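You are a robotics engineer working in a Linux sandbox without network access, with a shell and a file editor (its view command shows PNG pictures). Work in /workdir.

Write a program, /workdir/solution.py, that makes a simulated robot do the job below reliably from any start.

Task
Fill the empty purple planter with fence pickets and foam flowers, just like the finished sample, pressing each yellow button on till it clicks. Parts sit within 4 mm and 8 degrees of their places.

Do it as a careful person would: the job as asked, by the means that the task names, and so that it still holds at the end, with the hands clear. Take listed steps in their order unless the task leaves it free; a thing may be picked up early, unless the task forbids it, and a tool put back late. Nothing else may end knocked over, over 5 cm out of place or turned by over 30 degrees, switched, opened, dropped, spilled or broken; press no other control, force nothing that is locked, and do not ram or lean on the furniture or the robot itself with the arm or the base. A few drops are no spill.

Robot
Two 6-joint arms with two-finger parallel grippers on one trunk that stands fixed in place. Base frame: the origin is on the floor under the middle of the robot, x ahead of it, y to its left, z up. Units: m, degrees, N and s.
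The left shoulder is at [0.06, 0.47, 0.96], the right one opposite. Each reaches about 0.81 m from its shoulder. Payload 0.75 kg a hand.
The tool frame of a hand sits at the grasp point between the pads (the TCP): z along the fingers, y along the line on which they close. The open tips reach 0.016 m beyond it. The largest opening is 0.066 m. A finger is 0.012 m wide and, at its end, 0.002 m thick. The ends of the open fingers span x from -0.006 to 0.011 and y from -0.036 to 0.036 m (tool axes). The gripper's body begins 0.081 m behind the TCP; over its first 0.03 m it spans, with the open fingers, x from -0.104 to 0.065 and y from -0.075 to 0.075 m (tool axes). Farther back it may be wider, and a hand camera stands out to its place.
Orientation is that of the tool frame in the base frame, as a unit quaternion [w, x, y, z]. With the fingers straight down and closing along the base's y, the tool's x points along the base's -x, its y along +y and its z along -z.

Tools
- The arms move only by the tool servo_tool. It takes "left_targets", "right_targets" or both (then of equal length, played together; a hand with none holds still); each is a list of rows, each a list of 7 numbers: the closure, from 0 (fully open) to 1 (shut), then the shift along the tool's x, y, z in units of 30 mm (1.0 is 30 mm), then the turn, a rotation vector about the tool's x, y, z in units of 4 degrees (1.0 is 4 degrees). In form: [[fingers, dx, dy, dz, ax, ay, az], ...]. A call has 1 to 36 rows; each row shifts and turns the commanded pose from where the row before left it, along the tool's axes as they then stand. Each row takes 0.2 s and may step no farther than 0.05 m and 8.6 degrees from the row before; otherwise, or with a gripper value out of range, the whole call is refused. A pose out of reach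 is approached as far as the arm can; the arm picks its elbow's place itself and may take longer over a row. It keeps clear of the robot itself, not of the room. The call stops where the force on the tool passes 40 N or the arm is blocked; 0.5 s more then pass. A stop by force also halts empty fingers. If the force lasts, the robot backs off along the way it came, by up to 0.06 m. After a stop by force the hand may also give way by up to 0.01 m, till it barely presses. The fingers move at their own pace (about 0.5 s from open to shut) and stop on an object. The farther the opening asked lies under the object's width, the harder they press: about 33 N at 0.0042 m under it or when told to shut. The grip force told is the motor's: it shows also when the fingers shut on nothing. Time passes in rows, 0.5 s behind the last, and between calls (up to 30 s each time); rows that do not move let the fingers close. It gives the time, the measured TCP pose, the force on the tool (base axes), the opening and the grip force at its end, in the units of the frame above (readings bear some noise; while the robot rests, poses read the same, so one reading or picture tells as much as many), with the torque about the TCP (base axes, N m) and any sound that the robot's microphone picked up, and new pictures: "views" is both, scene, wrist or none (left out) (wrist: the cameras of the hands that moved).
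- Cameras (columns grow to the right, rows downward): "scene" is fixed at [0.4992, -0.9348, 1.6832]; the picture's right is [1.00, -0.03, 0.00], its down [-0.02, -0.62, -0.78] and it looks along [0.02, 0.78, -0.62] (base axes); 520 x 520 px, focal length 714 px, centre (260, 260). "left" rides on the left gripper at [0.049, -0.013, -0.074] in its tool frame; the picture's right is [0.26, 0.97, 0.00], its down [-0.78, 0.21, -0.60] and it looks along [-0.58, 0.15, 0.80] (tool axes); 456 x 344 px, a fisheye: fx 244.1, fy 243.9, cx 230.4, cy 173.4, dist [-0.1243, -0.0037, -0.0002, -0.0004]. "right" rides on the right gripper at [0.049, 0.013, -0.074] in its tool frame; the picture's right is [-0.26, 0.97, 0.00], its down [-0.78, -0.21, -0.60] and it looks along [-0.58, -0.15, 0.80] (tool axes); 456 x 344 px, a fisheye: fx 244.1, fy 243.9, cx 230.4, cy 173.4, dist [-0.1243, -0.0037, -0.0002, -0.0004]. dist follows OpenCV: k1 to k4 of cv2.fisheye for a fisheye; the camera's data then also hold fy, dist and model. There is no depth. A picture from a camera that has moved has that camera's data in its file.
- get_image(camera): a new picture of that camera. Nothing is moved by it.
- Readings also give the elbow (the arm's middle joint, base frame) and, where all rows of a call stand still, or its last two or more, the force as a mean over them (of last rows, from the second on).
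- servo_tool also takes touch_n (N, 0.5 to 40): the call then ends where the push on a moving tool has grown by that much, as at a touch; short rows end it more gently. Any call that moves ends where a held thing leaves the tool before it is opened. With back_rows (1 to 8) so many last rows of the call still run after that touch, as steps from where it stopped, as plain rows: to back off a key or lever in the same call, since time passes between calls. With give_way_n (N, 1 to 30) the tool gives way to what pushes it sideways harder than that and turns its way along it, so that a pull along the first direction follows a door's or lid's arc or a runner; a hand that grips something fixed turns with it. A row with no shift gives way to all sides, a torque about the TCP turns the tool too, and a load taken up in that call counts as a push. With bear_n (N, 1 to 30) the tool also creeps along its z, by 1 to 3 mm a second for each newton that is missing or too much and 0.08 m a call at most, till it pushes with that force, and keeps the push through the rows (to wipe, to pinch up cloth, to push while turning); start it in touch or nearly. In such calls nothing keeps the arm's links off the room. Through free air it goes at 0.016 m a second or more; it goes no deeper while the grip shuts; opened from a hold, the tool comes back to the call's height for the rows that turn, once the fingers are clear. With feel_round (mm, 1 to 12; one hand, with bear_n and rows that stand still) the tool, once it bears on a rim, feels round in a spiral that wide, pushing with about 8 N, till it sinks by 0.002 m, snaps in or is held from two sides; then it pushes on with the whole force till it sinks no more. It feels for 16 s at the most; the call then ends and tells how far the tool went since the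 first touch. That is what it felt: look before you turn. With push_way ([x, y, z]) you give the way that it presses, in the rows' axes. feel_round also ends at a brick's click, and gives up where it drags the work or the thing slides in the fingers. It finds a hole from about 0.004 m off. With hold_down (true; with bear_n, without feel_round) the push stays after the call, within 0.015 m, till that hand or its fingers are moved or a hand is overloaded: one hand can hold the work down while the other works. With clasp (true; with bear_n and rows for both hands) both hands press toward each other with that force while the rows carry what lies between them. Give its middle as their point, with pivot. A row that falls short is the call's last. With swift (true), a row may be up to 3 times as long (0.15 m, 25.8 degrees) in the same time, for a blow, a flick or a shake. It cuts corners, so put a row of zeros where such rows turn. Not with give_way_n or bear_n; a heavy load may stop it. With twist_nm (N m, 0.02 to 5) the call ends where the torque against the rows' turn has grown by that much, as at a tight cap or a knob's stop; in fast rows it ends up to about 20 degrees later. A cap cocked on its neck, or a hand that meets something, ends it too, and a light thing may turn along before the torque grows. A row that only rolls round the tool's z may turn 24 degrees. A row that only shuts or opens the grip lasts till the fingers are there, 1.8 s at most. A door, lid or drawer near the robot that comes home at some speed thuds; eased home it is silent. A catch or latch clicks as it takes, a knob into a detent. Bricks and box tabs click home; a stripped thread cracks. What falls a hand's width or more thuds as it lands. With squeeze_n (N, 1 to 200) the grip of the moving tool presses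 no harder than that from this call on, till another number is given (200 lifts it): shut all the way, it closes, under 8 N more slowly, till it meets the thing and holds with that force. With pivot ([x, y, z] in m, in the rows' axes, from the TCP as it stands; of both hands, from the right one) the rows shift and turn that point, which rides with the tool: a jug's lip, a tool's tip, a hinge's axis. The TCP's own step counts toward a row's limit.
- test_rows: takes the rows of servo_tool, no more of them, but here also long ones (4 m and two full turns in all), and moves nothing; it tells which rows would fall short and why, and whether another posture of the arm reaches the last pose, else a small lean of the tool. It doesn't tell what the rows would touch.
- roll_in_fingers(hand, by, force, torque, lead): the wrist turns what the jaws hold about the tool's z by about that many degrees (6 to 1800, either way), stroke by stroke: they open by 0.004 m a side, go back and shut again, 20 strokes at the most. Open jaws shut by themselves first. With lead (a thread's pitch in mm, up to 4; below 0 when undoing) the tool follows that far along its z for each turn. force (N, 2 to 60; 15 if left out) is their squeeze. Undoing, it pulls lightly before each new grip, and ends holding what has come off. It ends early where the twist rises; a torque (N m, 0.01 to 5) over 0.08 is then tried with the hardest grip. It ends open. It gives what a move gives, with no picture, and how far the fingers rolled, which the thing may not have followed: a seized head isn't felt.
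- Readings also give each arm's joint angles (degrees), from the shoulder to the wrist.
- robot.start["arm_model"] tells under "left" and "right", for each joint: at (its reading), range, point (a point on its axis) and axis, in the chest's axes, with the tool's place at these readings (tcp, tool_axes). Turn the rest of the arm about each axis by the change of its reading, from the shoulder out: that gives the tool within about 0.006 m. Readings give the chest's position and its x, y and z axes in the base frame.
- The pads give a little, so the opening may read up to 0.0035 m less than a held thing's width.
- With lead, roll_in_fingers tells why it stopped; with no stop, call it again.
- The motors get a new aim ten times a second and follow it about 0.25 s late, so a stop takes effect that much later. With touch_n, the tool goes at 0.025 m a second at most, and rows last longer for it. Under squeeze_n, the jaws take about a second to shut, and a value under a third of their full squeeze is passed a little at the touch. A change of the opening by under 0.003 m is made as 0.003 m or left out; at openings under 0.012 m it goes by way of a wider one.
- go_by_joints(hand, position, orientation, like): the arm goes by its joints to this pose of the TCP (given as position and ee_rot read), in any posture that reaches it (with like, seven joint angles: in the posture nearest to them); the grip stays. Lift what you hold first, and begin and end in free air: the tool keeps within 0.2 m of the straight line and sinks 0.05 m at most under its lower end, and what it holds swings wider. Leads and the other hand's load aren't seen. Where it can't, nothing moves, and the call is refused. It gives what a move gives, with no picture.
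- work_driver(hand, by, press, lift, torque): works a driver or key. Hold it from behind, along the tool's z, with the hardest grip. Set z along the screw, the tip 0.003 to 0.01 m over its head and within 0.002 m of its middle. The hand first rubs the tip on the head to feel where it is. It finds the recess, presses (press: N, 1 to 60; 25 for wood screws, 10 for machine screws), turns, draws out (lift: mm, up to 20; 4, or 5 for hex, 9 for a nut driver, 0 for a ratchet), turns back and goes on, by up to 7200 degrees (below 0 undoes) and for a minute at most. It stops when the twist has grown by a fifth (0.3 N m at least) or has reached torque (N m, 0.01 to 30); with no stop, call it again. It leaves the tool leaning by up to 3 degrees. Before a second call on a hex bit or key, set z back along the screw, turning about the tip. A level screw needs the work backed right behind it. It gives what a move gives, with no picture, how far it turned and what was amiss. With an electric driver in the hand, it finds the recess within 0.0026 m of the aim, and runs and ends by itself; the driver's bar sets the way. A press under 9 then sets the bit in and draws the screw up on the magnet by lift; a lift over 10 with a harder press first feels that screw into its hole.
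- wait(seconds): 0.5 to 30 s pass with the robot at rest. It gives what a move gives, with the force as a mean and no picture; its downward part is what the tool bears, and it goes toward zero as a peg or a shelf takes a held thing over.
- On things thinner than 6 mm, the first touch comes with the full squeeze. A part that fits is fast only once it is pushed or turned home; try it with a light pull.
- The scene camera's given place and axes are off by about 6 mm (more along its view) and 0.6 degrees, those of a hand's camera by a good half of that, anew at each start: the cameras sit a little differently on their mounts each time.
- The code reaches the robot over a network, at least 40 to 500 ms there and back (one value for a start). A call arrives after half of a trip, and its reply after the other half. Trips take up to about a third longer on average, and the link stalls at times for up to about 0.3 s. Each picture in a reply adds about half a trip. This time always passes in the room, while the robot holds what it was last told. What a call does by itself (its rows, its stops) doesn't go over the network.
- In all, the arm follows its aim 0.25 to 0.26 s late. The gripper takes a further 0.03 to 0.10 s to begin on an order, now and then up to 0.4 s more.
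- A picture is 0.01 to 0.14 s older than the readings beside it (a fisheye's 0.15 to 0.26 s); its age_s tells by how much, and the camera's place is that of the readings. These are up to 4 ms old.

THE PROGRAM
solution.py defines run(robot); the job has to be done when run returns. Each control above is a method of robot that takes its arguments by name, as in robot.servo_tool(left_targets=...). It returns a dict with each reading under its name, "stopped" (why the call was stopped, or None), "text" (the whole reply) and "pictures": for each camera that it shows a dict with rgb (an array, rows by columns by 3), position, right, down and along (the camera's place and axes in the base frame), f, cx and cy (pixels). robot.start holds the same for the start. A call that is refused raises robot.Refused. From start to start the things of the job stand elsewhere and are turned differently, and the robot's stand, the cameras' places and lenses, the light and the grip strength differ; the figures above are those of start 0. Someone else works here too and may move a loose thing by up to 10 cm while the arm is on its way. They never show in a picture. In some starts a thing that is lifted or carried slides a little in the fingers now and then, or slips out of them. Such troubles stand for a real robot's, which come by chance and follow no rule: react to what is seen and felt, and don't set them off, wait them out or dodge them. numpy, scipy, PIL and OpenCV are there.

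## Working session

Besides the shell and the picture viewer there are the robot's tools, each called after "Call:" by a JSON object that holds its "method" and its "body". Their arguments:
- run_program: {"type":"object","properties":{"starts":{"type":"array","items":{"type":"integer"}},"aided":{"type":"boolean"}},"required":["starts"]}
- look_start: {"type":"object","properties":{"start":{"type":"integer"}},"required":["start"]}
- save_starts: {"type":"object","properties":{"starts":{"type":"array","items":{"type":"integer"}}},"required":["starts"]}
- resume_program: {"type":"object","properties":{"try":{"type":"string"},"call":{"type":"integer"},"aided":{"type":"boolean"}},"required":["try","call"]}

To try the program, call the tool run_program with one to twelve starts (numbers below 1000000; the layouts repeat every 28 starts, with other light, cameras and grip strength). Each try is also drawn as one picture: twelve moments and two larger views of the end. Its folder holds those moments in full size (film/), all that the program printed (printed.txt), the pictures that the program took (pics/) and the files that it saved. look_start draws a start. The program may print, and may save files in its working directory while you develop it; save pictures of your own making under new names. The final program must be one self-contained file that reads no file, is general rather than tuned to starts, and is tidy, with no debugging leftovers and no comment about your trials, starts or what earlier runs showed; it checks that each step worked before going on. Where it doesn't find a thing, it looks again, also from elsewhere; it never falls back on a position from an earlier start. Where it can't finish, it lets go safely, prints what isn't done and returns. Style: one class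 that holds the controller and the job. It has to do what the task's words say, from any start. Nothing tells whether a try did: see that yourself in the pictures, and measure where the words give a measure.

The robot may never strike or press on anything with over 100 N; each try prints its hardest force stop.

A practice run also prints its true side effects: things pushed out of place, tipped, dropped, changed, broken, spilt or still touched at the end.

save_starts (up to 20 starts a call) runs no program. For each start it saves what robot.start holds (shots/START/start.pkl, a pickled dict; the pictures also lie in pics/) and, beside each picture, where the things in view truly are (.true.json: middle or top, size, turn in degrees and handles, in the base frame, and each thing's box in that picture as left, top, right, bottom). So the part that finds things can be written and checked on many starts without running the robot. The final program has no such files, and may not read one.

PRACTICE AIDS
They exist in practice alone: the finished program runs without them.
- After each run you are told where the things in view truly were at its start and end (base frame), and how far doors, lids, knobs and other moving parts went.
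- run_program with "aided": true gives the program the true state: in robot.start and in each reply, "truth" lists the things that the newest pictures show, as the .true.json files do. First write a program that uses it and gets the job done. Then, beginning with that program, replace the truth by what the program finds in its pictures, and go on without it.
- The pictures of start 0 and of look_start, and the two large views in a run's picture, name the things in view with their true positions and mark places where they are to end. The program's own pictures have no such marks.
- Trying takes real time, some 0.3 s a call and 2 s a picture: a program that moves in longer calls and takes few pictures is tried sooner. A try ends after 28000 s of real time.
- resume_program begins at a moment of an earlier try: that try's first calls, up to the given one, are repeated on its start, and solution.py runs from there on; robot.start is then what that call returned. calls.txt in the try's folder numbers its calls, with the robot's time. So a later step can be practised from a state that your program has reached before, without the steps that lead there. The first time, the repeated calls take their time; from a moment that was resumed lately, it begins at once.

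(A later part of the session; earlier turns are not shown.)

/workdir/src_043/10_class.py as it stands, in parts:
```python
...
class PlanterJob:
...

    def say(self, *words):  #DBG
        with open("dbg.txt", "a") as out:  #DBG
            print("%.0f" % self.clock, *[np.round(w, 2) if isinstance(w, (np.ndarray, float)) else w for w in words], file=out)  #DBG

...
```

```bash
cd /workdir; n=$(grep -n "def spare_parts" solution.py | cut -d: -f1); m=$(grep -n "the job$" solution.py | tail -1 | cut -d: -f1); sed -n "$((n+301)),${m}p" solution.py
```

```text
        arm, part = self.arms[hand], self.arms[hand].held
        before, part.sunk = part.pose, sunk
        self.check_hold(hand, view)
        change, part.sunk = invert(before) @ part.pose, 0
        pad = apply(invert(before), arm.grasp.pad)
        if (apply(change, pad) - pad)[2] > 3 or change[2, 2] < np.cos(12 * DEG):
            return False
        part.pose = before
        return True

    def seat(self, hand, spot, spin):
        """Sets the held stick into a hole or slot, feeling for it where sight isn't enough."""
        arm = self.arms[hand]
        part, camera = arm.held, arm.mount[:3, 3]
        farther = 0.0  # how much farther from the camera the foot is than it seems; a touch tells

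        def mouth():
            return apply(self.spot_pose(spot), spot.sunk * UP)

        def foot():
            return part.pose[:3, 3] + farther * unit(part.pose[:3, 3] - camera)

        def over(height):
            return shifted(self.holding_pose(hand, spot, spin), (spot.sunk + height) * UP)

        self.travel(hand, over(24))
        self.observe(hand, spot)
        for attempt in range(24):
            if attempt % 7 == 6:  # a fresh look, against another background
                self.travel(hand, self.lookout(hand, over(24), mouth()))
                arm.sighted, farther = False, farther / 2
                self.observe(hand, spot)
            self.approach(hand, over(20))
            self.observe(hand, spot)
            ahead = unit(self.tool(hand)[:3, 0] * (1, 1, 0))
            spiral = 0.4 * np.cos(2.4 * attempt) * ahead + 0.22 * np.sin(2.4 * attempt) * np.cross(UP, ahead)
            offset = np.sqrt(max(attempt - 2, 0)) * spiral
            miss = self.settle(hand, foot(), mouth() + offset + 6 * self.arc(hand, foot()), 0.9, 4)
            self.observe(hand, spot, held=False)
            if miss > 4:
                continue
            firm = min(11 + attempt / 4, 15)  # a harder push slides it between the pads
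            entered = self.probe(hand, foot(), mouth() + offset, 7, firm) > 7 and arm.force[2] < firm + 1
            view = self.observe(hand, spot, held=False)
            entered = entered and self.holds_still(hand, view, 7)
            off = apply(self.tool(hand), foot()) - mouth()
            if entered and np.linalg.norm(off[:2]) < 7:
                if self.probe(hand, foot(), mouth() + 0.5 * off * (1, 1, 0), spot.sunk - 5, 19) > 10:
                    return
            elif not entered:  # a stall lower than expected may also be a jam in the hole
                sight = self.tool(hand)[:3, :3] @ unit(foot() - camera)
                farther = np.clip(farther - np.clip(0.8 * off[2], -1.5 if attempt < 2 else -0.7, 2.5) / sight[2], -5, 5)
            rise = mouth()[2] + 6 - self.pose_of(part)[2, 3]
            self.glide(hand, shifted(self.tool(hand), rise * UP), step=4, learn=False)
        raise Setback("the %s doesn't go in" % part.kind)

    def let_go(self, hand, spot):
        """Opens the hand, books its part as being at a spot, and rises clear of it."""
        arm, part = self.arms[hand], self.arms[hand].held
        spins = self.spot_pose(spot) @ spins_of(part.kind)
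        nearest = spins[np.argmax(np.einsum("nij,ij->n", spins[:, :3, :3], self.pose_of(part)[:3, :3]))]
        self.relax(hand)
        arm.held = None
        self.grip(hand, arm.grasp.opening)
        self.book(part, spot, nearest)
        self.rise_from(hand, part)

    def book(self, part, spot, pose):
        """Notes that a part is at a spot; on a flower it rides with the stem."""
        part.x, part.sunk = spot.x, spot.sunk
        self.set_pose(part, pose, self.stem_under(spot) or spot.carrier)
        if hasattr(spot, "below"):
            spot.part = part

    @staticmethod
    def stem_under(spot):
        below = getattr(spot, "below", None)
        return below and (below.below or below).part

    def rise_from(self, hand, part):
        tool = self.tool(hand)
        rise = bulk_of(part.kind, self.pose_of(part))[:, 2].max() + 22 - self.lowest_point(hand, tool)[2]
        self.glide(hand, shifted(tool, rise * UP), step=7, still=1)

    def locate_pin(self, view, stem, blossom):
        """Refines how a stem leans from the pin in its blossom's eye."""
        if not self.locate(view, blossom):
            return False
        crown = self.pose_of(blossom)
        eye = frame(self.pose_of(stem)[:3, :3], apply(crown, PARTS[blossom.kind][0] * UP))
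        screens = self.screens(view, stem, blossom)
        fit = fit_edges(view, "pin", eye, spread((0.8, 0.8, 0.2), 0.5), screens, reaches=(3, 2, 2))
        pin, pose = (fit.pose if fit.share > 0.4 else eye)[:3, 3], self.pose_of(stem)
        mouth = apply(pose, 0.5 * stem.sunk * UP)
        self.set_pose(stem, turned(pose, np.cross(pose[:3, 2], unit(pin - mouth)), mouth), stem.carrier)
        self.set_pose(blossom, crown, stem)
        return fit.count > 0

    def thread(self, hand, goal, spin):
        """Lowers the held blossom onto its stem's pin, or presses the held button on till it clicks."""
        part, stem, clicks = self.arms[hand].held, self.stem_under(goal), self.clicks

        def tip():
            return apply(self.pose_of(stem), PARTS[stem.kind][0] * UP)

        def over(height):
            tool = self.holding_pose(hand, goal, spin)
            return shifted(tool, tip() + height * UP - apply(tool, part.pose[:3, 3]))

        offsets = [(0, 0), (0, 0), (1.4, 0), (-1.4, 0), (0, 1.2), (0, -1.2), (2.4, 0), (-2.4, 0)]
        for attempt, offset in enumerate(offsets):
            for pose in self.pin_lookouts(hand, over, tip()):
                self.travel(hand, pose)
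                view = self.observe(hand, goal)
                if self.locate_pin(view, stem, goal.below.part) if part.kind == "button" else self.locate(view, stem):
                    break
            else:
                if not self.is_there(hand, goal.below.part):
                    raise self.lose(goal.below.part)
            self.travel(hand, over(11))
            self.observe(hand, goal)
            base, shift = part.pose[:3, 3], self.tool(hand)[:3, :2] * [[1], [1], [0]] @ offset
            miss = self.settle(hand, base, tip() + shift + 6 * self.arc(hand, base), 0.9, 4)
            self.observe(hand, goal)
            if miss > 4:
                continue
            depth = self.probe(hand, base, tip() + shift, 4, 10, leeway=0.4, gentle=2.5 + attempt / 3)
            if depth > 2.5:  # on the pin: the rest of the way sets the stem upright
                upright = self.spot_pose(goal)[:3, 3] * (1, 1, 0) + tip() * UP
                if part.kind in BLOSSOMS and self.probe(hand, base, upright, PIN - 3, 10) > 7:
                    return
                if part.kind == "button":
                    if self.clicks == clicks:
                        self.probe(hand, base, upright, 10.5 + attempt / 2, 14 + 2.5 * attempt)
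                    if self.clicks > clicks:
                        self.relax(hand)
                        self.observe(hand, goal)
                        seat = self.spot_pose(goal)[:3, 3] * (1, 1, 0) + self.pose_of(part)[:3, 3] * UP
                        self.settle(hand, part.pose[:3, 3], seat, 1.0, 4, slack=0.5)
                        return
            if part.kind == "button" and depth < -1.3:  # an early touch: it is farther from the camera than it seems
                sight = unit(base - self.arms[hand].mount[:3, 3])
                part.pose = shifted(part.pose, 0.7 * min(-depth, 2.5) * sight)
            self.glide(hand, shifted(self.tool(hand), (depth + 14) * UP), step=4, still=1, learn=False)
            if (self.check_hold(hand) or 0) < 3.5 and part.kind == "button":  # it has turned between the pads
                break
        raise Setback("the %s doesn't go on" % part.kind)

    def pin_lookouts(self, hand, over, tip):
        """Tool poses from which the camera sees a pin past the held part."""
        part, camera = self.arms[hand].held, self.arms[hand].mount[:3, 3]
        if part.kind == "button":
            yield over(22)
        start = self.ascent(hand, over(30))[-1]
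        level = unit(start[:3, 0] * (1, 1, 0))
        for height, back in product((0, 20, 45), (0, -15, -30, 30, 50, 70)):
            pose = shifted(start, back * level + height * UP)
            view = Record(pose=pose @ self.arms[hand].mount)
            outline, = silhouettes(view, [apply(pose @ part.pose, np.vstack(pieces_of(part.kind)))])
            x, _, z = apply(invert(pose), tip - 20 * UP) - camera
            if (x < 0.03 * z and np.isfinite(posture_cost(joints_for(hand, pose)))
                    and not covered(view, outline, tip - np.outer((0, PIN), UP), 0.035).any()):
                yield pose

    def place(self, hand, spot):
        """Puts the held part at a spot and checks that it stays there."""
        part = self.arms[hand].held

        def spin():
            (cost, turn), = self.best_spins(hand, [spot])
            if not np.isfinite(cost):
                raise Setback("the hand has no room", False)
            return turn

        self.sight_rack(hand, spot, lambda: self.lookout(hand, self.holding_pose(hand, spot, spin()),
                                                         apply(self.spot_pose(spot), spot.sunk * UP)))
        (self.lay_down if spot.carrier is None else self.seat if spot.sunk else self.thread)(hand, spot, spin())
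        self.let_go(hand, spot)
        if not self.locate(self.observe(hand, spot), part) and not (part.kind == "button" and spot.carrier):
            if not self.is_there(hand, part):
                raise self.lose(part)

    def lay_down(self, hand, spot, spin):
        self.travel(hand, shifted(self.holding_pose(hand, spot, spin), 12 * UP))
        self.observe(hand, spot)
        self.glide(hand, shifted(self.holding_pose(hand, spot, spin), 1.5 * UP), step=4, still=1)

    def stow(self, hand):
        """Puts a part that can't go to its goal wherever there is room for it."""
        kind = self.arms[hand].held.kind
        spots = [spot for spot in self.relay_spots(kind) if self.is_free(spot) and kind != "button"]
        costs = [cost + 12 * (spot.carrier is None) for spot, (cost, _) in zip(spots, self.best_spins(hand, spots))]
        for index in np.argsort(costs)[:3]:
            try:
                return self.place(hand, spots[index])
            except Setback:
                if self.arms[hand].held is None:
                    return
        self.set_free(hand)

    def set_free(self, hand):
        """Lowers whatever a hand holds onto a free patch of the table and lets go of it there."""
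        arm, options = self.arms[hand], []
        middle = apply(arm.held.pose, PARTS[arm.held.kind][0] / 2 * UP)
        balls = np.vstack([bulk_of(part.kind, self.pose_of(part)) for part in self.parts
                           if part.pose is not None and part is not arm.held])
        patches = self.free_patches(45) or self.free_patches(10)
        for patch, turn, tilt in product(patches, (0, -45, 45), (-34, -20, 0, 20, 35, 48, 56)):
            point = np.r_[patch, TABLE + 2]
            pose = frame(tool_rotation(np.arctan2(*(point - SHOULDERS[hand])[1::-1]) + turn * DEG, tilt * DEG))
            pose = shifted(pose, point - self.lowest_point(hand, pose))
            points = apply(pose, hand_points(arm.grasp.opening))
            gaps = gaps_to_hand(apply(invert(pose), balls[:, :3]), arm.grasp.opening) - balls[:, 3]
            gap = min(gaps.min(), points[:, 0].min() - 170,
                      *(gaps_to_rack(points, rack.kind, self.pose_of(rack)).min() for rack in self.racks.values()))
            slant = 0 if arm.held.kind in STICKS else np.arccos(np.clip((pose @ arm.held.pose)[2, 2], -1, 1)) / DEG
            fall = apply(pose, middle)[2] / 4 + 0.7 * slant
            options.append((posture_cost(joints_for(hand, pose)) + crowding(gap - 8) + fall, pose))
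        pose = min(options, key=lambda option: option[0])[1]
        self.travel(hand, shifted(pose, 10 * UP))
        self.picture(hand)
        self.glide(hand, pose, step=4, still=1)
        self.grip(hand, arm.grasp.opening)
        self.lose(arm.held)

    def tip_up(self, part):
        """Turns a fallen button toward upright: the hand leans one way to take it and the other to set it down."""
        lying, slant = part.pose, np.arccos(np.clip(part.pose[2, 2], -1, 1)) / DEG
        tilts = [slant + lean for lean in (-34, -25, -12, 0, 15)] + [lean - slant for lean in (46, 36, 25)]
        grasps = [grasp(0, tilt, (PAD_X, 14), 5, 17, abs(tilt - 7) / 3) for tilt in tilts]
        costs = self.grasp_costs(part.kind, part, grasps)
        if costs.min() > 80:  # it is hemmed in: any grasp will do to bring it into the open
            part.pose, grasps = frame(origin=apply(lying, 6 * UP) - 7.5 * UP), grasps_of(part.kind)
            costs = self.grasp_costs(part.kind, part, grasps)
        side, option, turn = np.unravel_index(np.argmin(costs), costs.shape)
        chosen = Record(**vars(grasps[option]))
        chosen.pose, part.pose = invert(lying) @ part.pose @ spins_of(part.kind)[turn] @ chosen.pose, lying
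        part.tips += 1
        if np.isfinite(costs.min()):
            try:
                self.pick(Record(part=part, hand=HANDS[side], grasp=chosen, spin=np.eye(4)))
                self.set_free(HANDS[side])
            except Setback as setback:
                print("Setback: %s." % setback.args[0])


    # ------------------------------------------------------------ the job
```

```bash
cd /workdir; tail -c 120 src/10_class.py | cat -A | tail -4; head -3 src/99_run.py | cat -A; grep -n -B3 "readings$" src/10_class.py | cat -A | head; tail -4 src/50_skills.py | cat -A
```

```text
:$
                return self.learn(view, rack, again, fit.prior) or self.adopt(view, rack, again)$
        return False$
$
    # ------------------------------------------------------------ the job$
$
37-        with open("dbg.txt", "a") as out:  #DBG$
38-            print("%.0f" % self.clock, *[np.round(w, 2) if isinstance(w, (np.ndarray, float)) else w for w in words], file=out)  #DBG$
39-$
40:    # ------------------------------------------------------------ readings$
            except Setback as setback:$
                self.say("SETBACK", setback.args[0])  #DBG$
                print("Setback: %s." % setback.args[0])$
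$
```

```bash
cd /workdir; sed -n 28,41p src/10_class.py | cut -c1-150; python3 - <<'E'
import re
p='/workdir/src/50_skills.py';s=open(p).read().rstrip('\n')+'\n';open(p,'w').write(s)
p='/workdir/src/10_class.py';s=open(p).read()
s=s.replace("\n\n    def say(","\n  #DBG\n    def say(",1);open(p,'w').write(s)
E
python3 build.py final; python3 - <<'E'
import re
s=open('/workdir/solution.py').read()
for m in re.finditer(r'\n\n\n +\S',s): print(s[:m.start()].count('\n'))
E
python3 lint.py | grep -v nodoc; python3 build.py; grep -c HOOK solution.py
```

```text
        for hand in HANDS:
            pose = self.read_pose(robot.start, hand)
            mount = invert(pose) @ self.given_pose(robot.start["pictures"][hand])
            self.arms[hand] = Record(joints=None, command=pose, mount=mount, closure=0.0, parked=False, adrift=False,
                                     held=None, grasp=None, sighted=False,
                                     bias=np.zeros(6), middle=np.zeros(6), sense=np.zeros(6))
        self.absorb_readings(robot.start)

    def say(self, *words):  #DBG
        with open("dbg.txt", "a") as out:  #DBG
            print("%.0f" % self.clock, *[np.round(w, 2) if isinstance(w, (np.ndarray, float)) else w for w in words], file=out)  #DBG

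    # ------------------------------------------------------------ readings

2300 lines
unused global run
unused method __init__
{'MOUNT', 'PLACE', 'OFFSETS', 'PLAY_SPREAD', 'PLAY'}
2366 lines
0
```

Call:
{"method": "run_program", "body": {"starts": [300,301,302,303,304,305,306,307,308,309,310,311], "aided": true}}

```text
start 300: the program ran to its end; ended at 1032 s after 774 calls; force stops 0; side effects: none; picture: runs/048_start300/film.png
truly, at the start (base frame, m): doll planter middle [0.467, 0.081, 0.778], turned 88.0 degrees; short fence picket middle [0.483, -0.154, 0.816], turned -89.0 degrees; tall fence picket middle [0.483, -0.199, 0.828], turned -89.0 degrees; tall fence picket middle [0.481, -0.064, 0.828], turned -89.0 degrees; short fence picket middle [0.482, -0.109, 0.816], turned -89.0 degrees; medium flower stem middle [0.444, -0.132, 0.81], turned -89.0 degrees; foam blossom middle [0.339, -0.137, 0.764], turned -60.0 degrees; tall flower stem middle [0.445, -0.187, 0.823], turned -89.0 degrees; foam blossom middle [0.357, 0.278, 0.764], turned -154.0 degrees; short flower stem middle [0.443, -0.077, 0.799], turned -89.0 degrees; foam blossom middle [0.346, 0.165, 0.764], turned -108.0 degrees; flower button middle [0.303, -0.023, 0.766], turned 79.0 degrees; flower button middle [0.362, -0.06, 0.766], turned -39.0 degrees; flower button middle [0.273, 0.154, 0.766], turned 28.0 degrees; punch lever middle [0.617, 0.235, 0.847], turned to -0.0 degrees (shut 0.0, open 20.0); stick holder middle [0.466, -0.131, 0.771], turned -89.0 degrees
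truly, at the end (base frame, m): doll planter middle [0.467, 0.082, 0.778], turned 88.0 degrees; short fence picket middle [0.442, 0.015, 0.822], turned -91.0 degrees; tall fence picket middle [0.44, 0.06, 0.834], turned -92.0 degrees; tall fence picket middle [0.446, 0.104, 0.834], turned -92.0 degrees; short fence picket middle [0.445, 0.15, 0.822], turned -92.0 degrees; medium flower stem middle [0.477, 0.026, 0.819], turned -48.0 degrees; foam blossom middle [0.477, 0.026, 0.856], turned 89.0 degrees; tall flower stem middle [0.479, 0.081, 0.832], turned -12.0 degrees; foam blossom middle [0.478, 0.081, 0.881], turned 153.0 degrees; foam blossom middle [0.48, 0.135, 0.834], turned -31.0 degrees; flower button middle [0.481, 0.135, 0.844], turned 137.0 degrees; flower button middle [0.477, 0.026, 0.866], turned -10.0 degrees; flower button middle [0.479, 0.081, 0.891], turned 107.0 degrees; sample planter middle [0.424, 0.415, 0.829], turned -90.0 degrees; foam strip middle [0.583, 0.52, 0.761], turned -95.0 degrees; foam strip middle [0.579, 0.465, 0.761], turned -91.0 degrees
truly, parts that move: punch lever turns from 0 (shut) to 20 (open) degrees: -0 at the start, -0 to -0 on the way, -0 at the end; glue gun trigger slides from 0 (shut) to 10 (open) mm: -0 at the start, -0 to -0 on the way, -0 at the end; punch ram slides from 0 (shut) to 22 (open) mm: 22 at the start, 22 to 22 on the way, 22 at the end; punch catch drawer slides from 0 (shut) to 62 (open) mm: 0 at the start, 0 to 0 on the way, 0 at the end
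Setback: the pink blossom is not where it should be.
Setback: the fingers don't get to the pink blossom.
Setback: the fingers don't get to the pink blossom.

start 301: the program ran to its end; ended at 942 s after 734 calls; force stops 0; side effects: none; picture: runs/048_start301/film.png
truly, at the start (base frame, m): doll planter middle [0.433, 0.089, 0.778], turned -87.0 degrees; short fence picket middle [0.466, -0.148, 0.816], turned -96.0 degrees; tall fence picket middle [0.46, -0.192, 0.828], turned -96.0 degrees; tall fence picket middle [0.474, -0.058, 0.828], turned -96.0 degrees; short fence picket middle [0.47, -0.103, 0.816], turned -96.0 degrees; medium flower stem middle [0.429, -0.121, 0.81], turned -96.0 degrees; foam blossom middle [0.293, -0.054, 0.764], turned 168.0 degrees; tall flower stem middle [0.424, -0.176, 0.823], turned -96.0 degrees; foam blossom middle [0.318, 0.331, 0.764], turned -165.0 degrees; short flower stem middle [0.435, -0.067, 0.799], turned -96.0 degrees; foam blossom middle [0.297, 0.242, 0.764], turned 45.0 degrees; flower button middle [0.361, -0.051, 0.766], turned 18.0 degrees; flower button middle [0.347, 0.161, 0.766], turned 148.0 degrees; flower button middle [0.346, -0.106, 0.766], turned 35.0 degrees; stick holder middle [0.451, -0.124, 0.771], turned -96.0 degrees; sample planter middle [0.457, 0.316, 0.829], turned -95.0 degrees
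truly, at the end (base frame, m): doll planter middle [0.433, 0.089, 0.778], turned -87.0 degrees; short fence picket middle [0.451, 0.158, 0.822], turned -87.0 degrees; tall fence picket middle [0.459, 0.068, 0.834], turned -86.0 degrees; tall fence picket middle [0.455, 0.114, 0.834], turned -87.0 degrees; short fence picket middle [0.461, 0.024, 0.822], turned -87.0 degrees; medium flower stem middle [0.417, 0.143, 0.819], turned -29.0 degrees; foam blossom middle [0.417, 0.144, 0.856], turned -148.0 degrees; tall flower stem middle [0.421, 0.089, 0.832], turned -28.0 degrees; foam blossom middle [0.42, 0.089, 0.881], turned -87.0 degrees; short flower stem middle [0.425, 0.034, 0.808], turned -104.0 degrees; foam blossom middle [0.424, 0.033, 0.834], turned -87.0 degrees; flower button middle [0.417, 0.143, 0.866], turned 49.0 degrees; flower button middle [0.425, 0.034, 0.844], turned 119.0 degrees; flower button middle [0.421, 0.089, 0.891], turned 55.0 degrees; sample planter middle [0.457, 0.316, 0.829], turned -95.0 degrees; foam strip middle [0.583, 0.52, 0.761], turned -95.0 degrees
truly, parts that move: glue gun trigger slides from 0 (shut) to 10 (open) mm: -0 at the start, -0 to -0 on the way, -0 at the end; punch lever turns from 0 (shut) to 20 (open) degrees: -0 at the start, -0 to -0 on the way, -0 at the end; punch ram slides from 0 (shut) to 22 (open) mm: 22 at the start, 22 to 22 on the way, 22 at the end; punch catch drawer slides from 0 (shut) to 62 (open) mm: 0 at the start, 0 to 0 on the way, 0 at the end; right desk drawer slides from 0 (shut) to 320 (open) mm: 0 at the start, 0 to 0 on the way, 0 at the end

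start 302: the program ran to its end; ended at 1023 s after 801 calls; force stops 0; side effects: none; picture: runs/048_start302/film.png
truly, at the start (base frame, m): doll planter middle [0.457, 0.086, 0.778], turned -73.0 degrees; short fence picket middle [0.457, -0.146, 0.816], turned -91.0 degrees; tall fence picket middle [0.456, -0.191, 0.828], turned -91.0 degrees; tall fence picket middle [0.459, -0.056, 0.828], turned -91.0 degrees; short fence picket middle [0.459, -0.101, 0.816], turned -91.0 degrees; medium flower stem middle [0.419, -0.122, 0.81], turned -91.0 degrees; foam blossom middle [0.346, 0.106, 0.764], turned 109.0 degrees; tall flower stem middle [0.418, -0.177, 0.823], turned -91.0 degrees; foam blossom middle [0.259, 0.056, 0.764], turned 121.0 degrees; short flower stem middle [0.42, -0.067, 0.799], turned -91.0 degrees; foam blossom middle [0.304, 0.215, 0.764], turned 143.0 degrees; flower button middle [0.321, 0.045, 0.766], turned 120.0 degrees; flower button middle [0.287, -0.051, 0.766], turned -122.0 degrees; flower button middle [0.511, -0.063, 0.766], turned -164.0 degrees; stick holder middle [0.441, -0.123, 0.771], turned -91.0 degrees; glue dish middle [0.57, 0.105, 0.771], turned -90.0 degrees
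truly, at the end (base frame, m): doll planter middle [0.456, 0.085, 0.778], turned -73.0 degrees; short fence picket middle [0.46, 0.156, 0.822], turned -73.0 degrees; tall fence picket middle [0.486, 0.071, 0.834], turned -73.0 degrees; tall fence picket middle [0.473, 0.114, 0.834], turned -73.0 degrees; short fence picket middle [0.499, 0.027, 0.822], turned -73.0 degrees; medium flower stem middle [0.429, 0.134, 0.819], turned -25.0 degrees; foam blossom middle [0.429, 0.135, 0.856], turned 167.0 degrees; tall flower stem middle [0.445, 0.082, 0.832], turned -28.0 degrees; foam blossom middle [0.445, 0.082, 0.881], turned -73.0 degrees; short flower stem middle [0.46, 0.029, 0.808], turned -58.0 degrees; foam blossom middle [0.461, 0.029, 0.834], turned -71.0 degrees; flower button middle [0.429, 0.134, 0.866], turned 137.0 degrees; flower button middle [0.445, 0.082, 0.891], turned -135.0 degrees; flower button middle [0.46, 0.029, 0.844], turned -130.0 degrees; sample planter middle [0.363, 0.409, 0.829], turned -81.0 degrees; foam strip middle [0.583, 0.52, 0.761], turned -95.0 degrees
truly, parts that move: glue gun trigger slides from 0 (shut) to 10 (open) mm: -0 at the start, -0 to -0 on the way, -0 at the end; punch lever turns from 0 (shut) to 20 (open) degrees: -0 at the start, -0 to -0 on the way, -0 at the end; punch ram slides from 0 (shut) to 22 (open) mm: 22 at the start, 22 to 22 on the way, 22 at the end; punch catch drawer slides from 0 (shut) to 62 (open) mm: 0 at the start, 0 to 0 on the way, 0 at the end; right desk drawer slides from 0 (shut) to 320 (open) mm: 0 at the start, 0 to 0 on the way, 0 at the end
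Setback: the tall picket is not where it should be.

start 303: the program ran to its end; ended at 882 s after 659 calls; force stops 0; side effects: none; picture: runs/048_start303/film.png
truly, at the start (base frame, m): doll planter middle [0.467, 0.147, 0.778], turned -78.0 degrees; short fence picket middle [0.374, -0.117, 0.816], turned -104.0 degrees; tall fence picket middle [0.362, -0.16, 0.828], turned -104.0 degrees; tall fence picket middle [0.394, -0.029, 0.828], turned -104.0 degrees; short fence picket middle [0.384, -0.073, 0.816], turned -104.0 degrees; medium flower stem middle [0.341, -0.086, 0.81], turned -104.0 degrees; foam blossom middle [0.243, 0.103, 0.764], turned 117.0 degrees; tall flower stem middle [0.328, -0.139, 0.823], turned -104.0 degrees; foam blossom middle [0.318, 0.3, 0.764], turned -50.0 degrees; short flower stem middle [0.354, -0.032, 0.799], turned -104.0 degrees; foam blossom middle [0.314, 0.186, 0.764], turned 110.0 degrees; flower button middle [0.328, 0.095, 0.766], turned 119.0 degrees; flower button middle [0.341, 0.051, 0.766], turned -138.0 degrees; flower button middle [0.447, -0.222, 0.766], turned 87.0 degrees; stick holder middle [0.362, -0.091, 0.771], turned -104.0 degrees; sample planter middle [0.431, 0.391, 0.829], turned -91.0 degrees
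truly, at the end (base frame, m): doll planter middle [0.467, 0.147, 0.778], turned -78.0 degrees; short fence picket middle [0.505, 0.086, 0.822], turned 102.0 degrees; tall fence picket middle [0.486, 0.174, 0.834], turned 102.0 degrees; tall fence picket middle [0.495, 0.13, 0.834], turned -78.0 degrees; short fence picket middle [0.476, 0.218, 0.822], turned -78.0 degrees; medium flower stem middle [0.443, 0.198, 0.819], turned -79.0 degrees; foam blossom middle [0.443, 0.197, 0.856], turned -78.0 degrees; tall flower stem middle [0.455, 0.144, 0.832], turned 14.0 degrees; foam blossom middle [0.455, 0.144, 0.881], turned -18.0 degrees; short flower stem middle [0.467, 0.092, 0.809], turned -33.0 degrees; foam blossom middle [0.467, 0.094, 0.834], turned 104.0 degrees; flower button middle [0.455, 0.144, 0.891], turned 145.0 degrees; flower button middle [0.443, 0.198, 0.866], turned -111.0 degrees; flower button middle [0.468, 0.094, 0.844], turned 167.0 degrees; sample planter middle [0.431, 0.391, 0.829], turned -91.0 degrees; foam strip middle [0.583, 0.52, 0.761], turned -95.0 degrees
truly, parts that move: glue gun trigger slides from 0 (shut) to 10 (open) mm: -0 at the start, -0 to -0 on the way, -0 at the end; punch lever turns from 0 (shut) to 20 (open) degrees: -0 at the start, -0 to -0 on the way, -0 at the end; punch ram slides from 0 (shut) to 22 (open) mm: 22 at the start, 22 to 22 on the way, 22 at the end; punch catch drawer slides from 0 (shut) to 62 (open) mm: 0 at the start, 0 to 0 on the way, 0 at the end; right desk drawer slides from 0 (shut) to 320 (open) mm: 0 at the start, 0 to 0 on the way, 0 at the end

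start 304: the program ran to its end; ended at 986 s after 775 calls; force stops 0; side effects: none; picture: runs/048_start304/film.png
truly, at the start (base frame, m): doll planter middle [0.478, 0.124, 0.778], turned -94.0 degrees; short fence picket middle [0.47, -0.136, 0.816], turned -94.0 degrees; tall fence picket middle [0.467, -0.181, 0.828], turned -94.0 degrees; tall fence picket middle [0.476, -0.046, 0.828], turned -94.0 degrees; short fence picket middle [0.473, -0.091, 0.816], turned -94.0 degrees; medium flower stem middle [0.433, -0.111, 0.81], turned -94.0 degrees; foam blossom middle [0.358, -0.102, 0.764], turned -54.0 degrees; tall flower stem middle [0.43, -0.166, 0.823], turned -94.0 degrees; foam blossom middle [0.338, 0.107, 0.764], turned 1.0 degrees; short flower stem middle [0.437, -0.056, 0.799], turned -94.0 degrees; foam blossom middle [0.282, 0.235, 0.764], turned 20.0 degrees; flower button middle [0.373, 0.187, 0.766], turned 77.0 degrees; flower button middle [0.273, 0.053, 0.766], turned 140.0 degrees; flower button middle [0.398, 0.089, 0.766], turned 18.0 degrees; stick holder middle [0.455, -0.113, 0.771], turned -94.0 degrees; glue gun trigger middle [0.594, -0.063, 0.775], slid to -0.0 (shut 0.0, open 0.01)
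truly, at the end (base frame, m): doll planter middle [0.478, 0.124, 0.778], turned -94.0 degrees; short fence picket middle [0.508, 0.19, 0.822], turned -94.0 degrees; tall fence picket middle [0.503, 0.1, 0.834], turned -94.0 degrees; tall fence picket middle [0.504, 0.145, 0.834], turned -94.0 degrees; short fence picket middle [0.497, 0.055, 0.822], turned -94.0 degrees; medium flower stem middle [0.469, 0.18, 0.819], turned -111.0 degrees; foam blossom middle [0.469, 0.18, 0.856], turned 24.0 degrees; tall flower stem middle [0.466, 0.125, 0.832], turned -4.0 degrees; foam blossom middle [0.466, 0.125, 0.881], turned 26.0 degrees; short flower stem middle [0.462, 0.071, 0.808], turned -95.0 degrees; foam blossom middle [0.462, 0.071, 0.834], turned 27.0 degrees; flower button middle [0.469, 0.18, 0.866], turned 112.0 degrees; flower button middle [0.466, 0.125, 0.891], turned 106.0 degrees; flower button middle [0.462, 0.071, 0.844], turned 45.0 degrees; sample planter middle [0.375, 0.388, 0.829], turned -63.0 degrees; foam strip middle [0.583, 0.52, 0.761], turned -95.0 degrees
truly, parts that move: glue gun trigger slides from 0 (shut) to 10 (open) mm: -0 at the start, -0 to -0 on the way, -0 at the end; punch lever turns from 0 (shut) to 20 (open) degrees: -0 at the start, -0 to -0 on the way, -0 at the end; punch ram slides from 0 (shut) to 22 (open) mm: 22 at the start, 22 to 22 on the way, 22 at the end; punch catch drawer slides from 0 (shut) to 62 (open) mm: 0 at the start, 0 to 0 on the way, 0 at the end; right desk drawer slides from 0 (shut) to 320 (open) mm: 0 at the start, 0 to 0 on the way, 0 at the end
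Setback: the pink blossom is not where it should be.

start 305: the program ran to its end; ended at 1021 s after 736 calls; force stops 0; side effects: none; picture: runs/048_start305/film.png
truly, at the start (base frame, m): doll planter middle [0.48, 0.113, 0.778], turned -88.0 degrees; short fence picket middle [0.419, -0.121, 0.816], turned -84.0 degrees; tall fence picket middle [0.423, -0.166, 0.828], turned -84.0 degrees; tall fence picket middle [0.41, -0.031, 0.828], turned -84.0 degrees; short fence picket middle [0.415, -0.076, 0.816], turned -84.0 degrees; medium flower stem middle [0.378, -0.102, 0.81], turned -84.0 degrees; foam blossom middle [0.37, 0.112, 0.764], turned -2.0 degrees; tall flower stem middle [0.384, -0.157, 0.823], turned -84.0 degrees; foam blossom middle [0.395, 0.204, 0.764], turned 72.0 degrees; short flower stem middle [0.373, -0.048, 0.799], turned -84.0 degrees; foam blossom middle [0.319, 0.299, 0.764], turned 58.0 degrees; flower button middle [0.309, -0.138, 0.766], turned 115.0 degrees; flower button middle [0.265, -0.083, 0.766], turned -33.0 degrees; flower button middle [0.483, -0.206, 0.766], turned -47.0 degrees; stick holder middle [0.4, -0.1, 0.771], turned -84.0 degrees; glue gun trigger middle [0.594, -0.063, 0.775], slid to -0.0 (shut 0.0, open 0.01)
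truly, at the end (base frame, m): doll planter middle [0.48, 0.113, 0.778], turned -88.0 degrees; short fence picket middle [0.505, 0.046, 0.822], turned -88.0 degrees; tall fence picket middle [0.506, 0.137, 0.834], turned -88.0 degrees; tall fence picket middle [0.505, 0.091, 0.834], turned -86.0 degrees; short fence picket middle [0.503, 0.181, 0.822], turned -88.0 degrees; medium flower stem middle [0.466, 0.167, 0.819], turned -43.0 degrees; foam blossom middle [0.466, 0.167, 0.856], turned 32.0 degrees; tall flower stem middle [0.47, 0.111, 0.832], turned -13.0 degrees; foam blossom middle [0.471, 0.109, 0.881], turned 93.0 degrees; foam blossom middle [0.47, 0.058, 0.834], turned -147.0 degrees; flower button middle [0.466, 0.167, 0.866], turned 178.0 degrees; flower button middle [0.472, 0.109, 0.891], turned 91.0 degrees; sample planter middle [0.442, 0.342, 0.829], turned -88.0 degrees; foam strip middle [0.583, 0.52, 0.761], turned -95.0 degrees; foam strip middle [0.579, 0.465, 0.761], turned -91.0 degrees; foam strip middle [0.575, 0.41, 0.761], turned -87.0 degrees
truly, parts that move: glue gun trigger slides from 0 (shut) to 10 (open) mm: -0 at the start, -0 to -0 on the way, -0 at the end; punch lever turns from 0 (shut) to 20 (open) degrees: -0 at the start, -0 to -0 on the way, -0 at the end; punch ram slides from 0 (shut) to 22 (open) mm: 22 at the start, 22 to 22 on the way, 22 at the end; punch catch drawer slides from 0 (shut) to 62 (open) mm: 0 at the start, 0 to 0 on the way, 0 at the end

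start 306: the program ran to its end; ended at 1223 s after 721 calls; force stops 0; side effects: none; picture: runs/048_start306/film.png
truly, at the start (base frame, m): doll planter middle [0.482, 0.004, 0.778], turned -91.0 degrees; short fence picket middle [0.486, -0.253, 0.816], turned -90.0 degrees; tall fence picket middle [0.485, -0.298, 0.828], turned -90.0 degrees; tall fence picket middle [0.485, -0.163, 0.828], turned -90.0 degrees; short fence picket middle [0.486, -0.208, 0.816], turned -90.0 degrees; medium flower stem middle [0.447, -0.231, 0.81], turned -90.0 degrees; foam blossom middle [0.397, -0.082, 0.764], turned -179.0 degrees; tall flower stem middle [0.447, -0.286, 0.823], turned -90.0 degrees; foam blossom middle [0.379, 0.067, 0.764], turned -36.0 degrees; short flower stem middle [0.447, -0.176, 0.799], turned -90.0 degrees; foam blossom middle [0.286, 0.027, 0.764], turned 2.0 degrees; flower button middle [0.364, -0.025, 0.766], turned 113.0 degrees; flower button middle [0.438, 0.139, 0.766], turned 6.0 degrees; flower button middle [0.309, -0.07, 0.766], turned 81.0 degrees; punch lever middle [0.617, 0.135, 0.847], turned to -0.0 degrees (shut 0.0, open 20.0); sample planter middle [0.436, 0.318, 0.829], turned -68.0 degrees
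truly, at the end (base frame, m): doll planter middle [0.481, 0.004, 0.778], turned -91.0 degrees; short fence picket middle [0.507, 0.071, 0.822], turned 89.0 degrees; tall fence picket middle [0.504, -0.019, 0.835], turned -90.0 degrees; tall fence picket middle [0.506, 0.026, 0.834], turned -91.0 degrees; short fence picket middle [0.504, -0.064, 0.822], turned -91.0 degrees; medium flower stem middle [0.47, 0.059, 0.819], turned -32.0 degrees; foam blossom middle [0.47, 0.059, 0.856], turned -152.0 degrees; tall flower stem middle [0.469, 0.004, 0.832], turned -101.0 degrees; foam blossom middle [0.469, 0.004, 0.881], turned -32.0 degrees; short flower stem middle [0.469, -0.051, 0.808], turned -106.0 degrees; foam blossom middle [0.468, -0.051, 0.834], turned -92.0 degrees; flower button middle [0.47, 0.059, 0.866], turned 156.0 degrees; flower button middle [0.469, 0.004, 0.891], turned -40.0 degrees; flower button middle [0.469, -0.051, 0.844], turned 35.0 degrees; sample planter middle [0.436, 0.318, 0.829], turned -68.0 degrees; foam strip middle [0.583, 0.42, 0.761], turned -95.0 degrees
truly, parts that move: punch lever turns from 0 (shut) to 20 (open) degrees: -0 at the start, -0 to -0 on the way, -0 at the end; glue gun trigger slides from 0 (shut) to 10 (open) mm: -0 at the start, -0 to -0 on the way, -0 at the end; punch ram slides from 0 (shut) to 22 (open) mm: 22 at the start, 22 to 22 on the way, 22 at the end; punch catch drawer slides from 0 (shut) to 62 (open) mm: 0 at the start, 0 to 0 on the way, 0 at the end; glue gun switch slides from 0 (shut) to 9 (open) mm: 0 at the start, 0 to 0 on the way, 0 at the end; middle right desk drawer slides from 0 (shut) to 320 (open) mm: 0 at the start, 0 to 0 on the way, 0 at the end; right desk drawer slides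 from 0 (shut) to 320 (open) mm: 0 at the start, 0 to 0 on the way, 0 at the end
Setback: the pink blossom is not where it should be.
Setback: the pink blossom is not where it should be.

start 307: the program ran to its end; ended at 1243 s after 873 calls; force stops 0; side effects: none; picture: runs/048_start307/film.png
truly, at the start (base frame, m): doll planter middle [0.42, 0.049, 0.778], turned -94.0 degrees; short fence picket middle [0.444, -0.181, 0.816], turned -94.0 degrees; tall fence picket middle [0.44, -0.226, 0.828], turned -94.0 degrees; tall fence picket middle [0.449, -0.091, 0.828], turned -94.0 degrees; short fence picket middle [0.447, -0.136, 0.816], turned -94.0 degrees; medium flower stem middle [0.406, -0.156, 0.81], turned -94.0 degrees; foam blossom middle [0.304, -0.072, 0.764], turned -3.0 degrees; tall flower stem middle [0.403, -0.211, 0.823], turned -94.0 degrees; foam blossom middle [0.276, 0.087, 0.764], turned 159.0 degrees; short flower stem middle [0.41, -0.101, 0.799], turned -94.0 degrees; foam blossom middle [0.32, -0.004, 0.764], turned -8.0 degrees; flower button middle [0.345, -0.231, 0.766], turned -38.0 degrees; flower button middle [0.346, 0.103, 0.766], turned -9.0 degrees; flower button middle [0.505, 0.074, 0.766], turned 145.0 degrees; stick holder middle [0.428, -0.157, 0.771], turned -94.0 degrees; sample planter middle [0.386, 0.323, 0.829], turned -110.0 degrees
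truly, at the end (base frame, m): doll planter middle [0.42, 0.048, 0.778], turned -94.0 degrees; short fence picket middle [0.44, -0.02, 0.822], turned -94.0 degrees; tall fence picket middle [0.443, 0.024, 0.834], turned 86.0 degrees; tall fence picket middle [0.444, 0.069, 0.834], turned -94.0 degrees; short fence picket middle [0.449, 0.114, 0.822], turned -94.0 degrees; medium flower stem middle [0.412, 0.104, 0.819], turned -32.0 degrees; foam blossom middle [0.412, 0.104, 0.856], turned 86.0 degrees; tall flower stem middle [0.409, 0.05, 0.832], turned -110.0 degrees; foam blossom middle [0.408, 0.05, 0.881], turned 145.0 degrees; short flower stem middle [0.405, -0.006, 0.808], turned -124.0 degrees; foam blossom middle [0.404, -0.006, 0.834], turned -93.0 degrees; flower button middle [0.405, -0.006, 0.844], turned 3.0 degrees; flower button middle [0.412, 0.104, 0.866], turned -13.0 degrees; flower button middle [0.409, 0.05, 0.891], turned -105.0 degrees; sample planter middle [0.386, 0.323, 0.829], turned -110.0 degrees; foam strip middle [0.579, 0.415, 0.761], turned -91.0 degrees
truly, parts that move: glue gun trigger slides from 0 (shut) to 10 (open) mm: -0 at the start, -0 to -0 on the way, -0 at the end; punch lever turns from 0 (shut) to 20 (open) degrees: -0 at the start, -0 to -0 on the way, -0 at the end; punch ram slides from 0 (shut) to 22 (open) mm: 22 at the start, 22 to 22 on the way, 22 at the end; punch catch drawer slides from 0 (shut) to 62 (open) mm: 0 at the start, 0 to 0 on the way, 0 at the end; right desk drawer slides from 0 (shut) to 320 (open) mm: 0 at the start, 0 to 0 on the way, 0 at the end
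Setback: the button is not where it should be.

start 308: the program ran to its end; ended at 985 s after 674 calls; force stops 0; side effects: none; picture: runs/048_start308/film.png
truly, at the start (base frame, m): doll planter middle [0.496, 0.136, 0.778], turned -87.0 degrees; short fence picket middle [0.519, -0.11, 0.816], turned -82.0 degrees; tall fence picket middle [0.524, -0.155, 0.828], turned -82.0 degrees; tall fence picket middle [0.506, -0.021, 0.828], turned -82.0 degrees; short fence picket middle [0.513, -0.066, 0.816], turned -82.0 degrees; medium flower stem middle [0.477, -0.094, 0.81], turned -82.0 degrees; foam blossom middle [0.326, -0.126, 0.764], turned 18.0 degrees; tall flower stem middle [0.485, -0.148, 0.823], turned -82.0 degrees; foam blossom middle [0.345, 0.111, 0.764], turned -89.0 degrees; short flower stem middle [0.47, -0.039, 0.799], turned -82.0 degrees; foam blossom middle [0.344, 0.332, 0.764], turned 165.0 degrees; flower button middle [0.323, -0.018, 0.766], turned 89.0 degrees; flower button middle [0.424, 0.098, 0.766], turned -158.0 degrees; flower button middle [0.395, 0.05, 0.766], turned 89.0 degrees; sample planter middle [0.472, 0.38, 0.829], turned -120.0 degrees; glue dish middle [0.62, 0.155, 0.771], turned -90.0 degrees
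truly, at the end (base frame, m): doll planter middle [0.496, 0.136, 0.778], turned -87.0 degrees; short fence picket middle [0.524, 0.07, 0.822], turned -87.0 degrees; tall fence picket middle [0.519, 0.115, 0.834], turned -87.0 degrees; tall fence picket middle [0.518, 0.16, 0.834], turned -86.0 degrees; short fence picket middle [0.516, 0.205, 0.822], turned -87.0 degrees; foam blossom middle [0.48, 0.19, 0.856], turned 96.0 degrees; tall flower stem middle [0.484, 0.135, 0.832], turned -23.0 degrees; foam blossom middle [0.483, 0.135, 0.881], turned -28.0 degrees; short flower stem middle [0.488, 0.08, 0.808], turned -57.0 degrees; foam blossom middle [0.488, 0.08, 0.834], turned 93.0 degrees; flower button middle [0.48, 0.19, 0.866], turned 142.0 degrees; flower button middle [0.484, 0.135, 0.891], turned -170.0 degrees; flower button middle [0.488, 0.08, 0.844], turned 138.0 degrees; sample planter middle [0.472, 0.38, 0.829], turned -120.0 degrees; foam strip middle [0.629, 0.515, 0.761], turned -91.0 degrees; foam strip middle [0.633, 0.57, 0.761], turned -95.0 degrees
truly, parts that move: glue gun trigger slides from 0 (shut) to 10 (open) mm: -0 at the start, -0 to -0 on the way, -0 at the end; punch lever turns from 0 (shut) to 20 (open) degrees: -0 at the start, -0 to -0 on the way, -0 at the end; punch ram slides from 0 (shut) to 22 (open) mm: 22 at the start, 22 to 22 on the way, 22 at the end; punch catch drawer slides from 0 (shut) to 62 (open) mm: 0 at the start, 0 to 0 on the way, 0 at the end; glue gun switch slides from 0 (shut) to 9 (open) mm: 0 at the start, 0 to 0 on the way, 0 at the end; right desk drawer slides from 0 (shut) to 320 (open) mm: 0 at the start, 0 to 0 on the way, 0 at the end

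start 309: the program ran to its end; ended at 768 s after 621 calls; force stops 0; side effects: none; picture: runs/048_start309/film.png
truly, at the start (base frame, m): doll planter middle [0.332, 0.041, 0.778], turned 171.0 degrees; short fence picket middle [0.467, -0.158, 0.816], turned -90.0 degrees; tall fence picket middle [0.466, -0.203, 0.828], turned -90.0 degrees; tall fence picket middle [0.466, -0.068, 0.828], turned -90.0 degrees; short fence picket middle [0.467, -0.113, 0.816], turned -90.0 degrees; medium flower stem middle [0.428, -0.135, 0.81], turned -90.0 degrees; foam blossom middle [0.347, -0.149, 0.764], turned 78.0 degrees; tall flower stem middle [0.428, -0.19, 0.823], turned -90.0 degrees; foam blossom middle [0.433, 0.164, 0.764], turned 105.0 degrees; short flower stem middle [0.428, -0.08, 0.799], turned -90.0 degrees; foam blossom middle [0.349, 0.141, 0.764], turned 49.0 degrees; flower button middle [0.347, -0.048, 0.766], turned -169.0 degrees; flower button middle [0.288, 0.139, 0.766], turned 70.0 degrees; flower button middle [0.631, -0.185, 0.766], turned 120.0 degrees; stick holder middle [0.45, -0.135, 0.771], turned -90.0 degrees; sample planter middle [0.421, 0.357, 0.829], turned -90.0 degrees
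truly, at the end (base frame, m): doll planter middle [0.332, 0.042, 0.778], turned 171.0 degrees; short fence picket middle [0.262, 0.027, 0.822], turned -9.0 degrees; tall fence picket middle [0.35, 0.012, 0.834], turned -9.0 degrees; tall fence picket middle [0.306, 0.022, 0.834], turned -8.0 degrees; short fence picket middle [0.395, 0.007, 0.822], turned -9.0 degrees; foam blossom middle [0.388, 0.044, 0.856], turned 52.0 degrees; tall flower stem middle [0.336, 0.054, 0.832], turned -69.0 degrees; foam blossom middle [0.338, 0.056, 0.881], turned 172.0 degrees; short flower stem middle [0.28, 0.062, 0.808], turned 5.0 degrees; foam blossom middle [0.28, 0.062, 0.834], turned 50.0 degrees; flower button middle [0.388, 0.045, 0.866], turned -150.0 degrees; flower button middle [0.28, 0.062, 0.844], turned -59.0 degrees; flower button middle [0.338, 0.055, 0.891], turned 140.0 degrees; sample planter middle [0.421, 0.357, 0.829], turned -90.0 degrees; foam strip middle [0.583, 0.52, 0.761], turned -95.0 degrees; foam strip middle [0.579, 0.465, 0.761], turned -91.0 degrees
truly, parts that move: glue gun trigger slides from 0 (shut) to 10 (open) mm: -0 at the start, -0 to -0 on the way, -0 at the end; punch lever turns from 0 (shut) to 20 (open) degrees: -0 at the start, -0 to -0 on the way, -0 at the end; right desk drawer slides from 0 (shut) to 320 (open) mm: 0 at the start, 0 to 0 on the way, 0 at the end; punch catch drawer slides from 0 (shut) to 62 (open) mm: 0 at the start, 0 to 0 on the way, 0 at the end; glue gun switch slides from 0 (shut) to 9 (open) mm: 0 at the start, 0 to 0 on the way, 0 at the end

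start 310: the program ran to its end; ended at 1106 s after 793 calls; force stops 0; side effects: none; picture: runs/048_start310/film.png
truly, at the start (base frame, m): doll planter middle [0.429, 0.113, 0.778], turned -96.0 degrees; short fence picket middle [0.457, -0.16, 0.816], turned -82.0 degrees; tall fence picket middle [0.463, -0.205, 0.828], turned -82.0 degrees; tall fence picket middle [0.445, -0.071, 0.828], turned -82.0 degrees; short fence picket middle [0.451, -0.115, 0.816], turned -82.0 degrees; medium flower stem middle [0.416, -0.143, 0.81], turned -82.0 degrees; foam blossom middle [0.306, -0.044, 0.764], turned 140.0 degrees; tall flower stem middle [0.423, -0.197, 0.823], turned -82.0 degrees; foam blossom middle [0.328, 0.056, 0.764], turned 37.0 degrees; short flower stem middle [0.409, -0.088, 0.799], turned -82.0 degrees; foam blossom middle [0.311, 0.218, 0.764], turned -103.0 degrees; flower button middle [0.509, 0.129, 0.766], turned 16.0 degrees; flower button middle [0.305, 0.114, 0.766], turned -161.0 degrees; flower button middle [0.265, 0.127, 0.766], turned 43.0 degrees; punch lever middle [0.617, 0.235, 0.847], turned to -0.0 degrees (shut 0.0, open 20.0); glue dish middle [0.57, 0.105, 0.771], turned -90.0 degrees
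truly, at the end (base frame, m): doll planter middle [0.429, 0.113, 0.778], turned -96.0 degrees; short fence picket middle [0.459, 0.178, 0.822], turned -96.0 degrees; tall fence picket middle [0.451, 0.088, 0.834], turned -96.0 degrees; tall fence picket middle [0.455, 0.133, 0.834], turned -96.0 degrees; short fence picket middle [0.445, 0.044, 0.822], turned -96.0 degrees; medium flower stem middle [0.422, 0.169, 0.819], turned -92.0 degrees; foam blossom middle [0.421, 0.169, 0.856], turned 24.0 degrees; tall flower stem middle [0.416, 0.114, 0.832], turned 38.0 degrees; foam blossom middle [0.417, 0.113, 0.881], turned 85.0 degrees; foam blossom middle [0.411, 0.059, 0.834], turned 24.0 degrees; flower button middle [0.417, 0.114, 0.891], turned 116.0 degrees; flower button middle [0.422, 0.169, 0.866], turned -138.0 degrees; flower button middle [0.411, 0.059, 0.844], turned -143.0 degrees; sample planter middle [0.429, 0.408, 0.829], turned -106.0 degrees; foam strip middle [0.579, 0.465, 0.761], turned -91.0 degrees; foam strip middle [0.575, 0.41, 0.761], turned -87.0 degrees
truly, parts that move: punch lever turns from 0 (shut) to 20 (open) degrees: -0 at the start, -0 to -0 on the way, -0 at the end; glue gun trigger slides from 0 (shut) to 10 (open) mm: -0 at the start, -0 to -0 on the way, -0 at the end; punch ram slides from 0 (shut) to 22 (open) mm: 22 at the start, 22 to 22 on the way, 22 at the end; punch catch drawer slides from 0 (shut) to 62 (open) mm: 0 at the start, 0 to 0 on the way, 0 at the end

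start 311: the program ran to its end; ended at 1137 s after 930 calls; force stops 0; side effects: none; picture: runs/048_start311/film.png
truly, at the start (base frame, m): doll planter middle [0.452, 0.106, 0.778], turned -80.0 degrees; short fence picket middle [0.475, -0.171, 0.816], turned -89.0 degrees; tall fence picket middle [0.475, -0.216, 0.828], turned -89.0 degrees; tall fence picket middle [0.473, -0.081, 0.828], turned -89.0 degrees; short fence picket middle [0.475, -0.126, 0.816], turned -89.0 degrees; medium flower stem middle [0.436, -0.149, 0.81], turned -89.0 degrees; foam blossom middle [0.335, -0.12, 0.764], turned 158.0 degrees; tall flower stem middle [0.437, -0.204, 0.823], turned -89.0 degrees; foam blossom middle [0.284, 0.059, 0.764], turned -63.0 degrees; short flower stem middle [0.435, -0.094, 0.799], turned -89.0 degrees; foam blossom middle [0.319, 0.279, 0.764], turned 146.0 degrees; flower button middle [0.32, 0.133, 0.766], turned 55.0 degrees; flower button middle [0.368, 0.058, 0.766], turned 13.0 degrees; flower button middle [0.351, 0.173, 0.766], turned -59.0 degrees; stick holder middle [0.458, -0.148, 0.771], turned -89.0 degrees; glue gun trigger middle [0.594, -0.063, 0.775], slid to -0.0 (shut 0.0, open 0.01)
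truly, at the end (base frame, m): doll planter middle [0.451, 0.106, 0.778], turned -80.0 degrees; short fence picket middle [0.486, 0.043, 0.822], turned -80.0 degrees; tall fence picket middle [0.479, 0.088, 0.834], turned -80.0 degrees; tall fence picket middle [0.471, 0.132, 0.834], turned -80.0 degrees; short fence picket middle [0.463, 0.176, 0.822], turned -80.0 degrees; foam blossom middle [0.429, 0.158, 0.856], turned -139.0 degrees; foam blossom middle [0.439, 0.102, 0.881], turned 101.0 degrees; foam blossom middle [0.449, 0.049, 0.834], turned -79.0 degrees; flower button middle [0.439, 0.103, 0.891], turned 52.0 degrees; flower button middle [0.45, 0.049, 0.844], turned 54.0 degrees; flower button middle [0.429, 0.158, 0.866], turned -124.0 degrees; sample planter middle [0.447, 0.338, 0.829], turned -83.0 degrees; foam strip middle [0.583, 0.52, 0.761], turned -95.0 degrees; foam strip middle [0.579, 0.465, 0.761], turned -91.0 degrees; foam strip middle [0.575, 0.41, 0.761], turned -87.0 degrees; middle right desk drawer middle [0.421, 0.599, 0.649], slid to 0.0 (shut 0.0, open 0.32)
truly, parts that move: glue gun trigger slides from 0 (shut) to 10 (open) mm: -0 at the start, -0 to -0 on the way, -0 at the end; punch lever turns from 0 (shut) to 20 (open) degrees: -0 at the start, -0 to -0 on the way, -0 at the end; punch catch drawer slides from 0 (shut) to 62 (open) mm: 0 at the start, 0 to 0 on the way, 0 at the end; punch ram slides from 0 (shut) to 22 (open) mm: 22 at the start, 22 to 22 on the way, 22 at the end; right desk drawer slides from 0 (shut) to 320 (open) mm: 0 at the start, 0 to 0 on the way, 0 at the end; middle right desk drawer slides from 0 (shut) to 320 (open) mm: 0 at the start, 0 to 0 on the way, 0 at the end
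Setback: the orange blossom is not where it should be.
```

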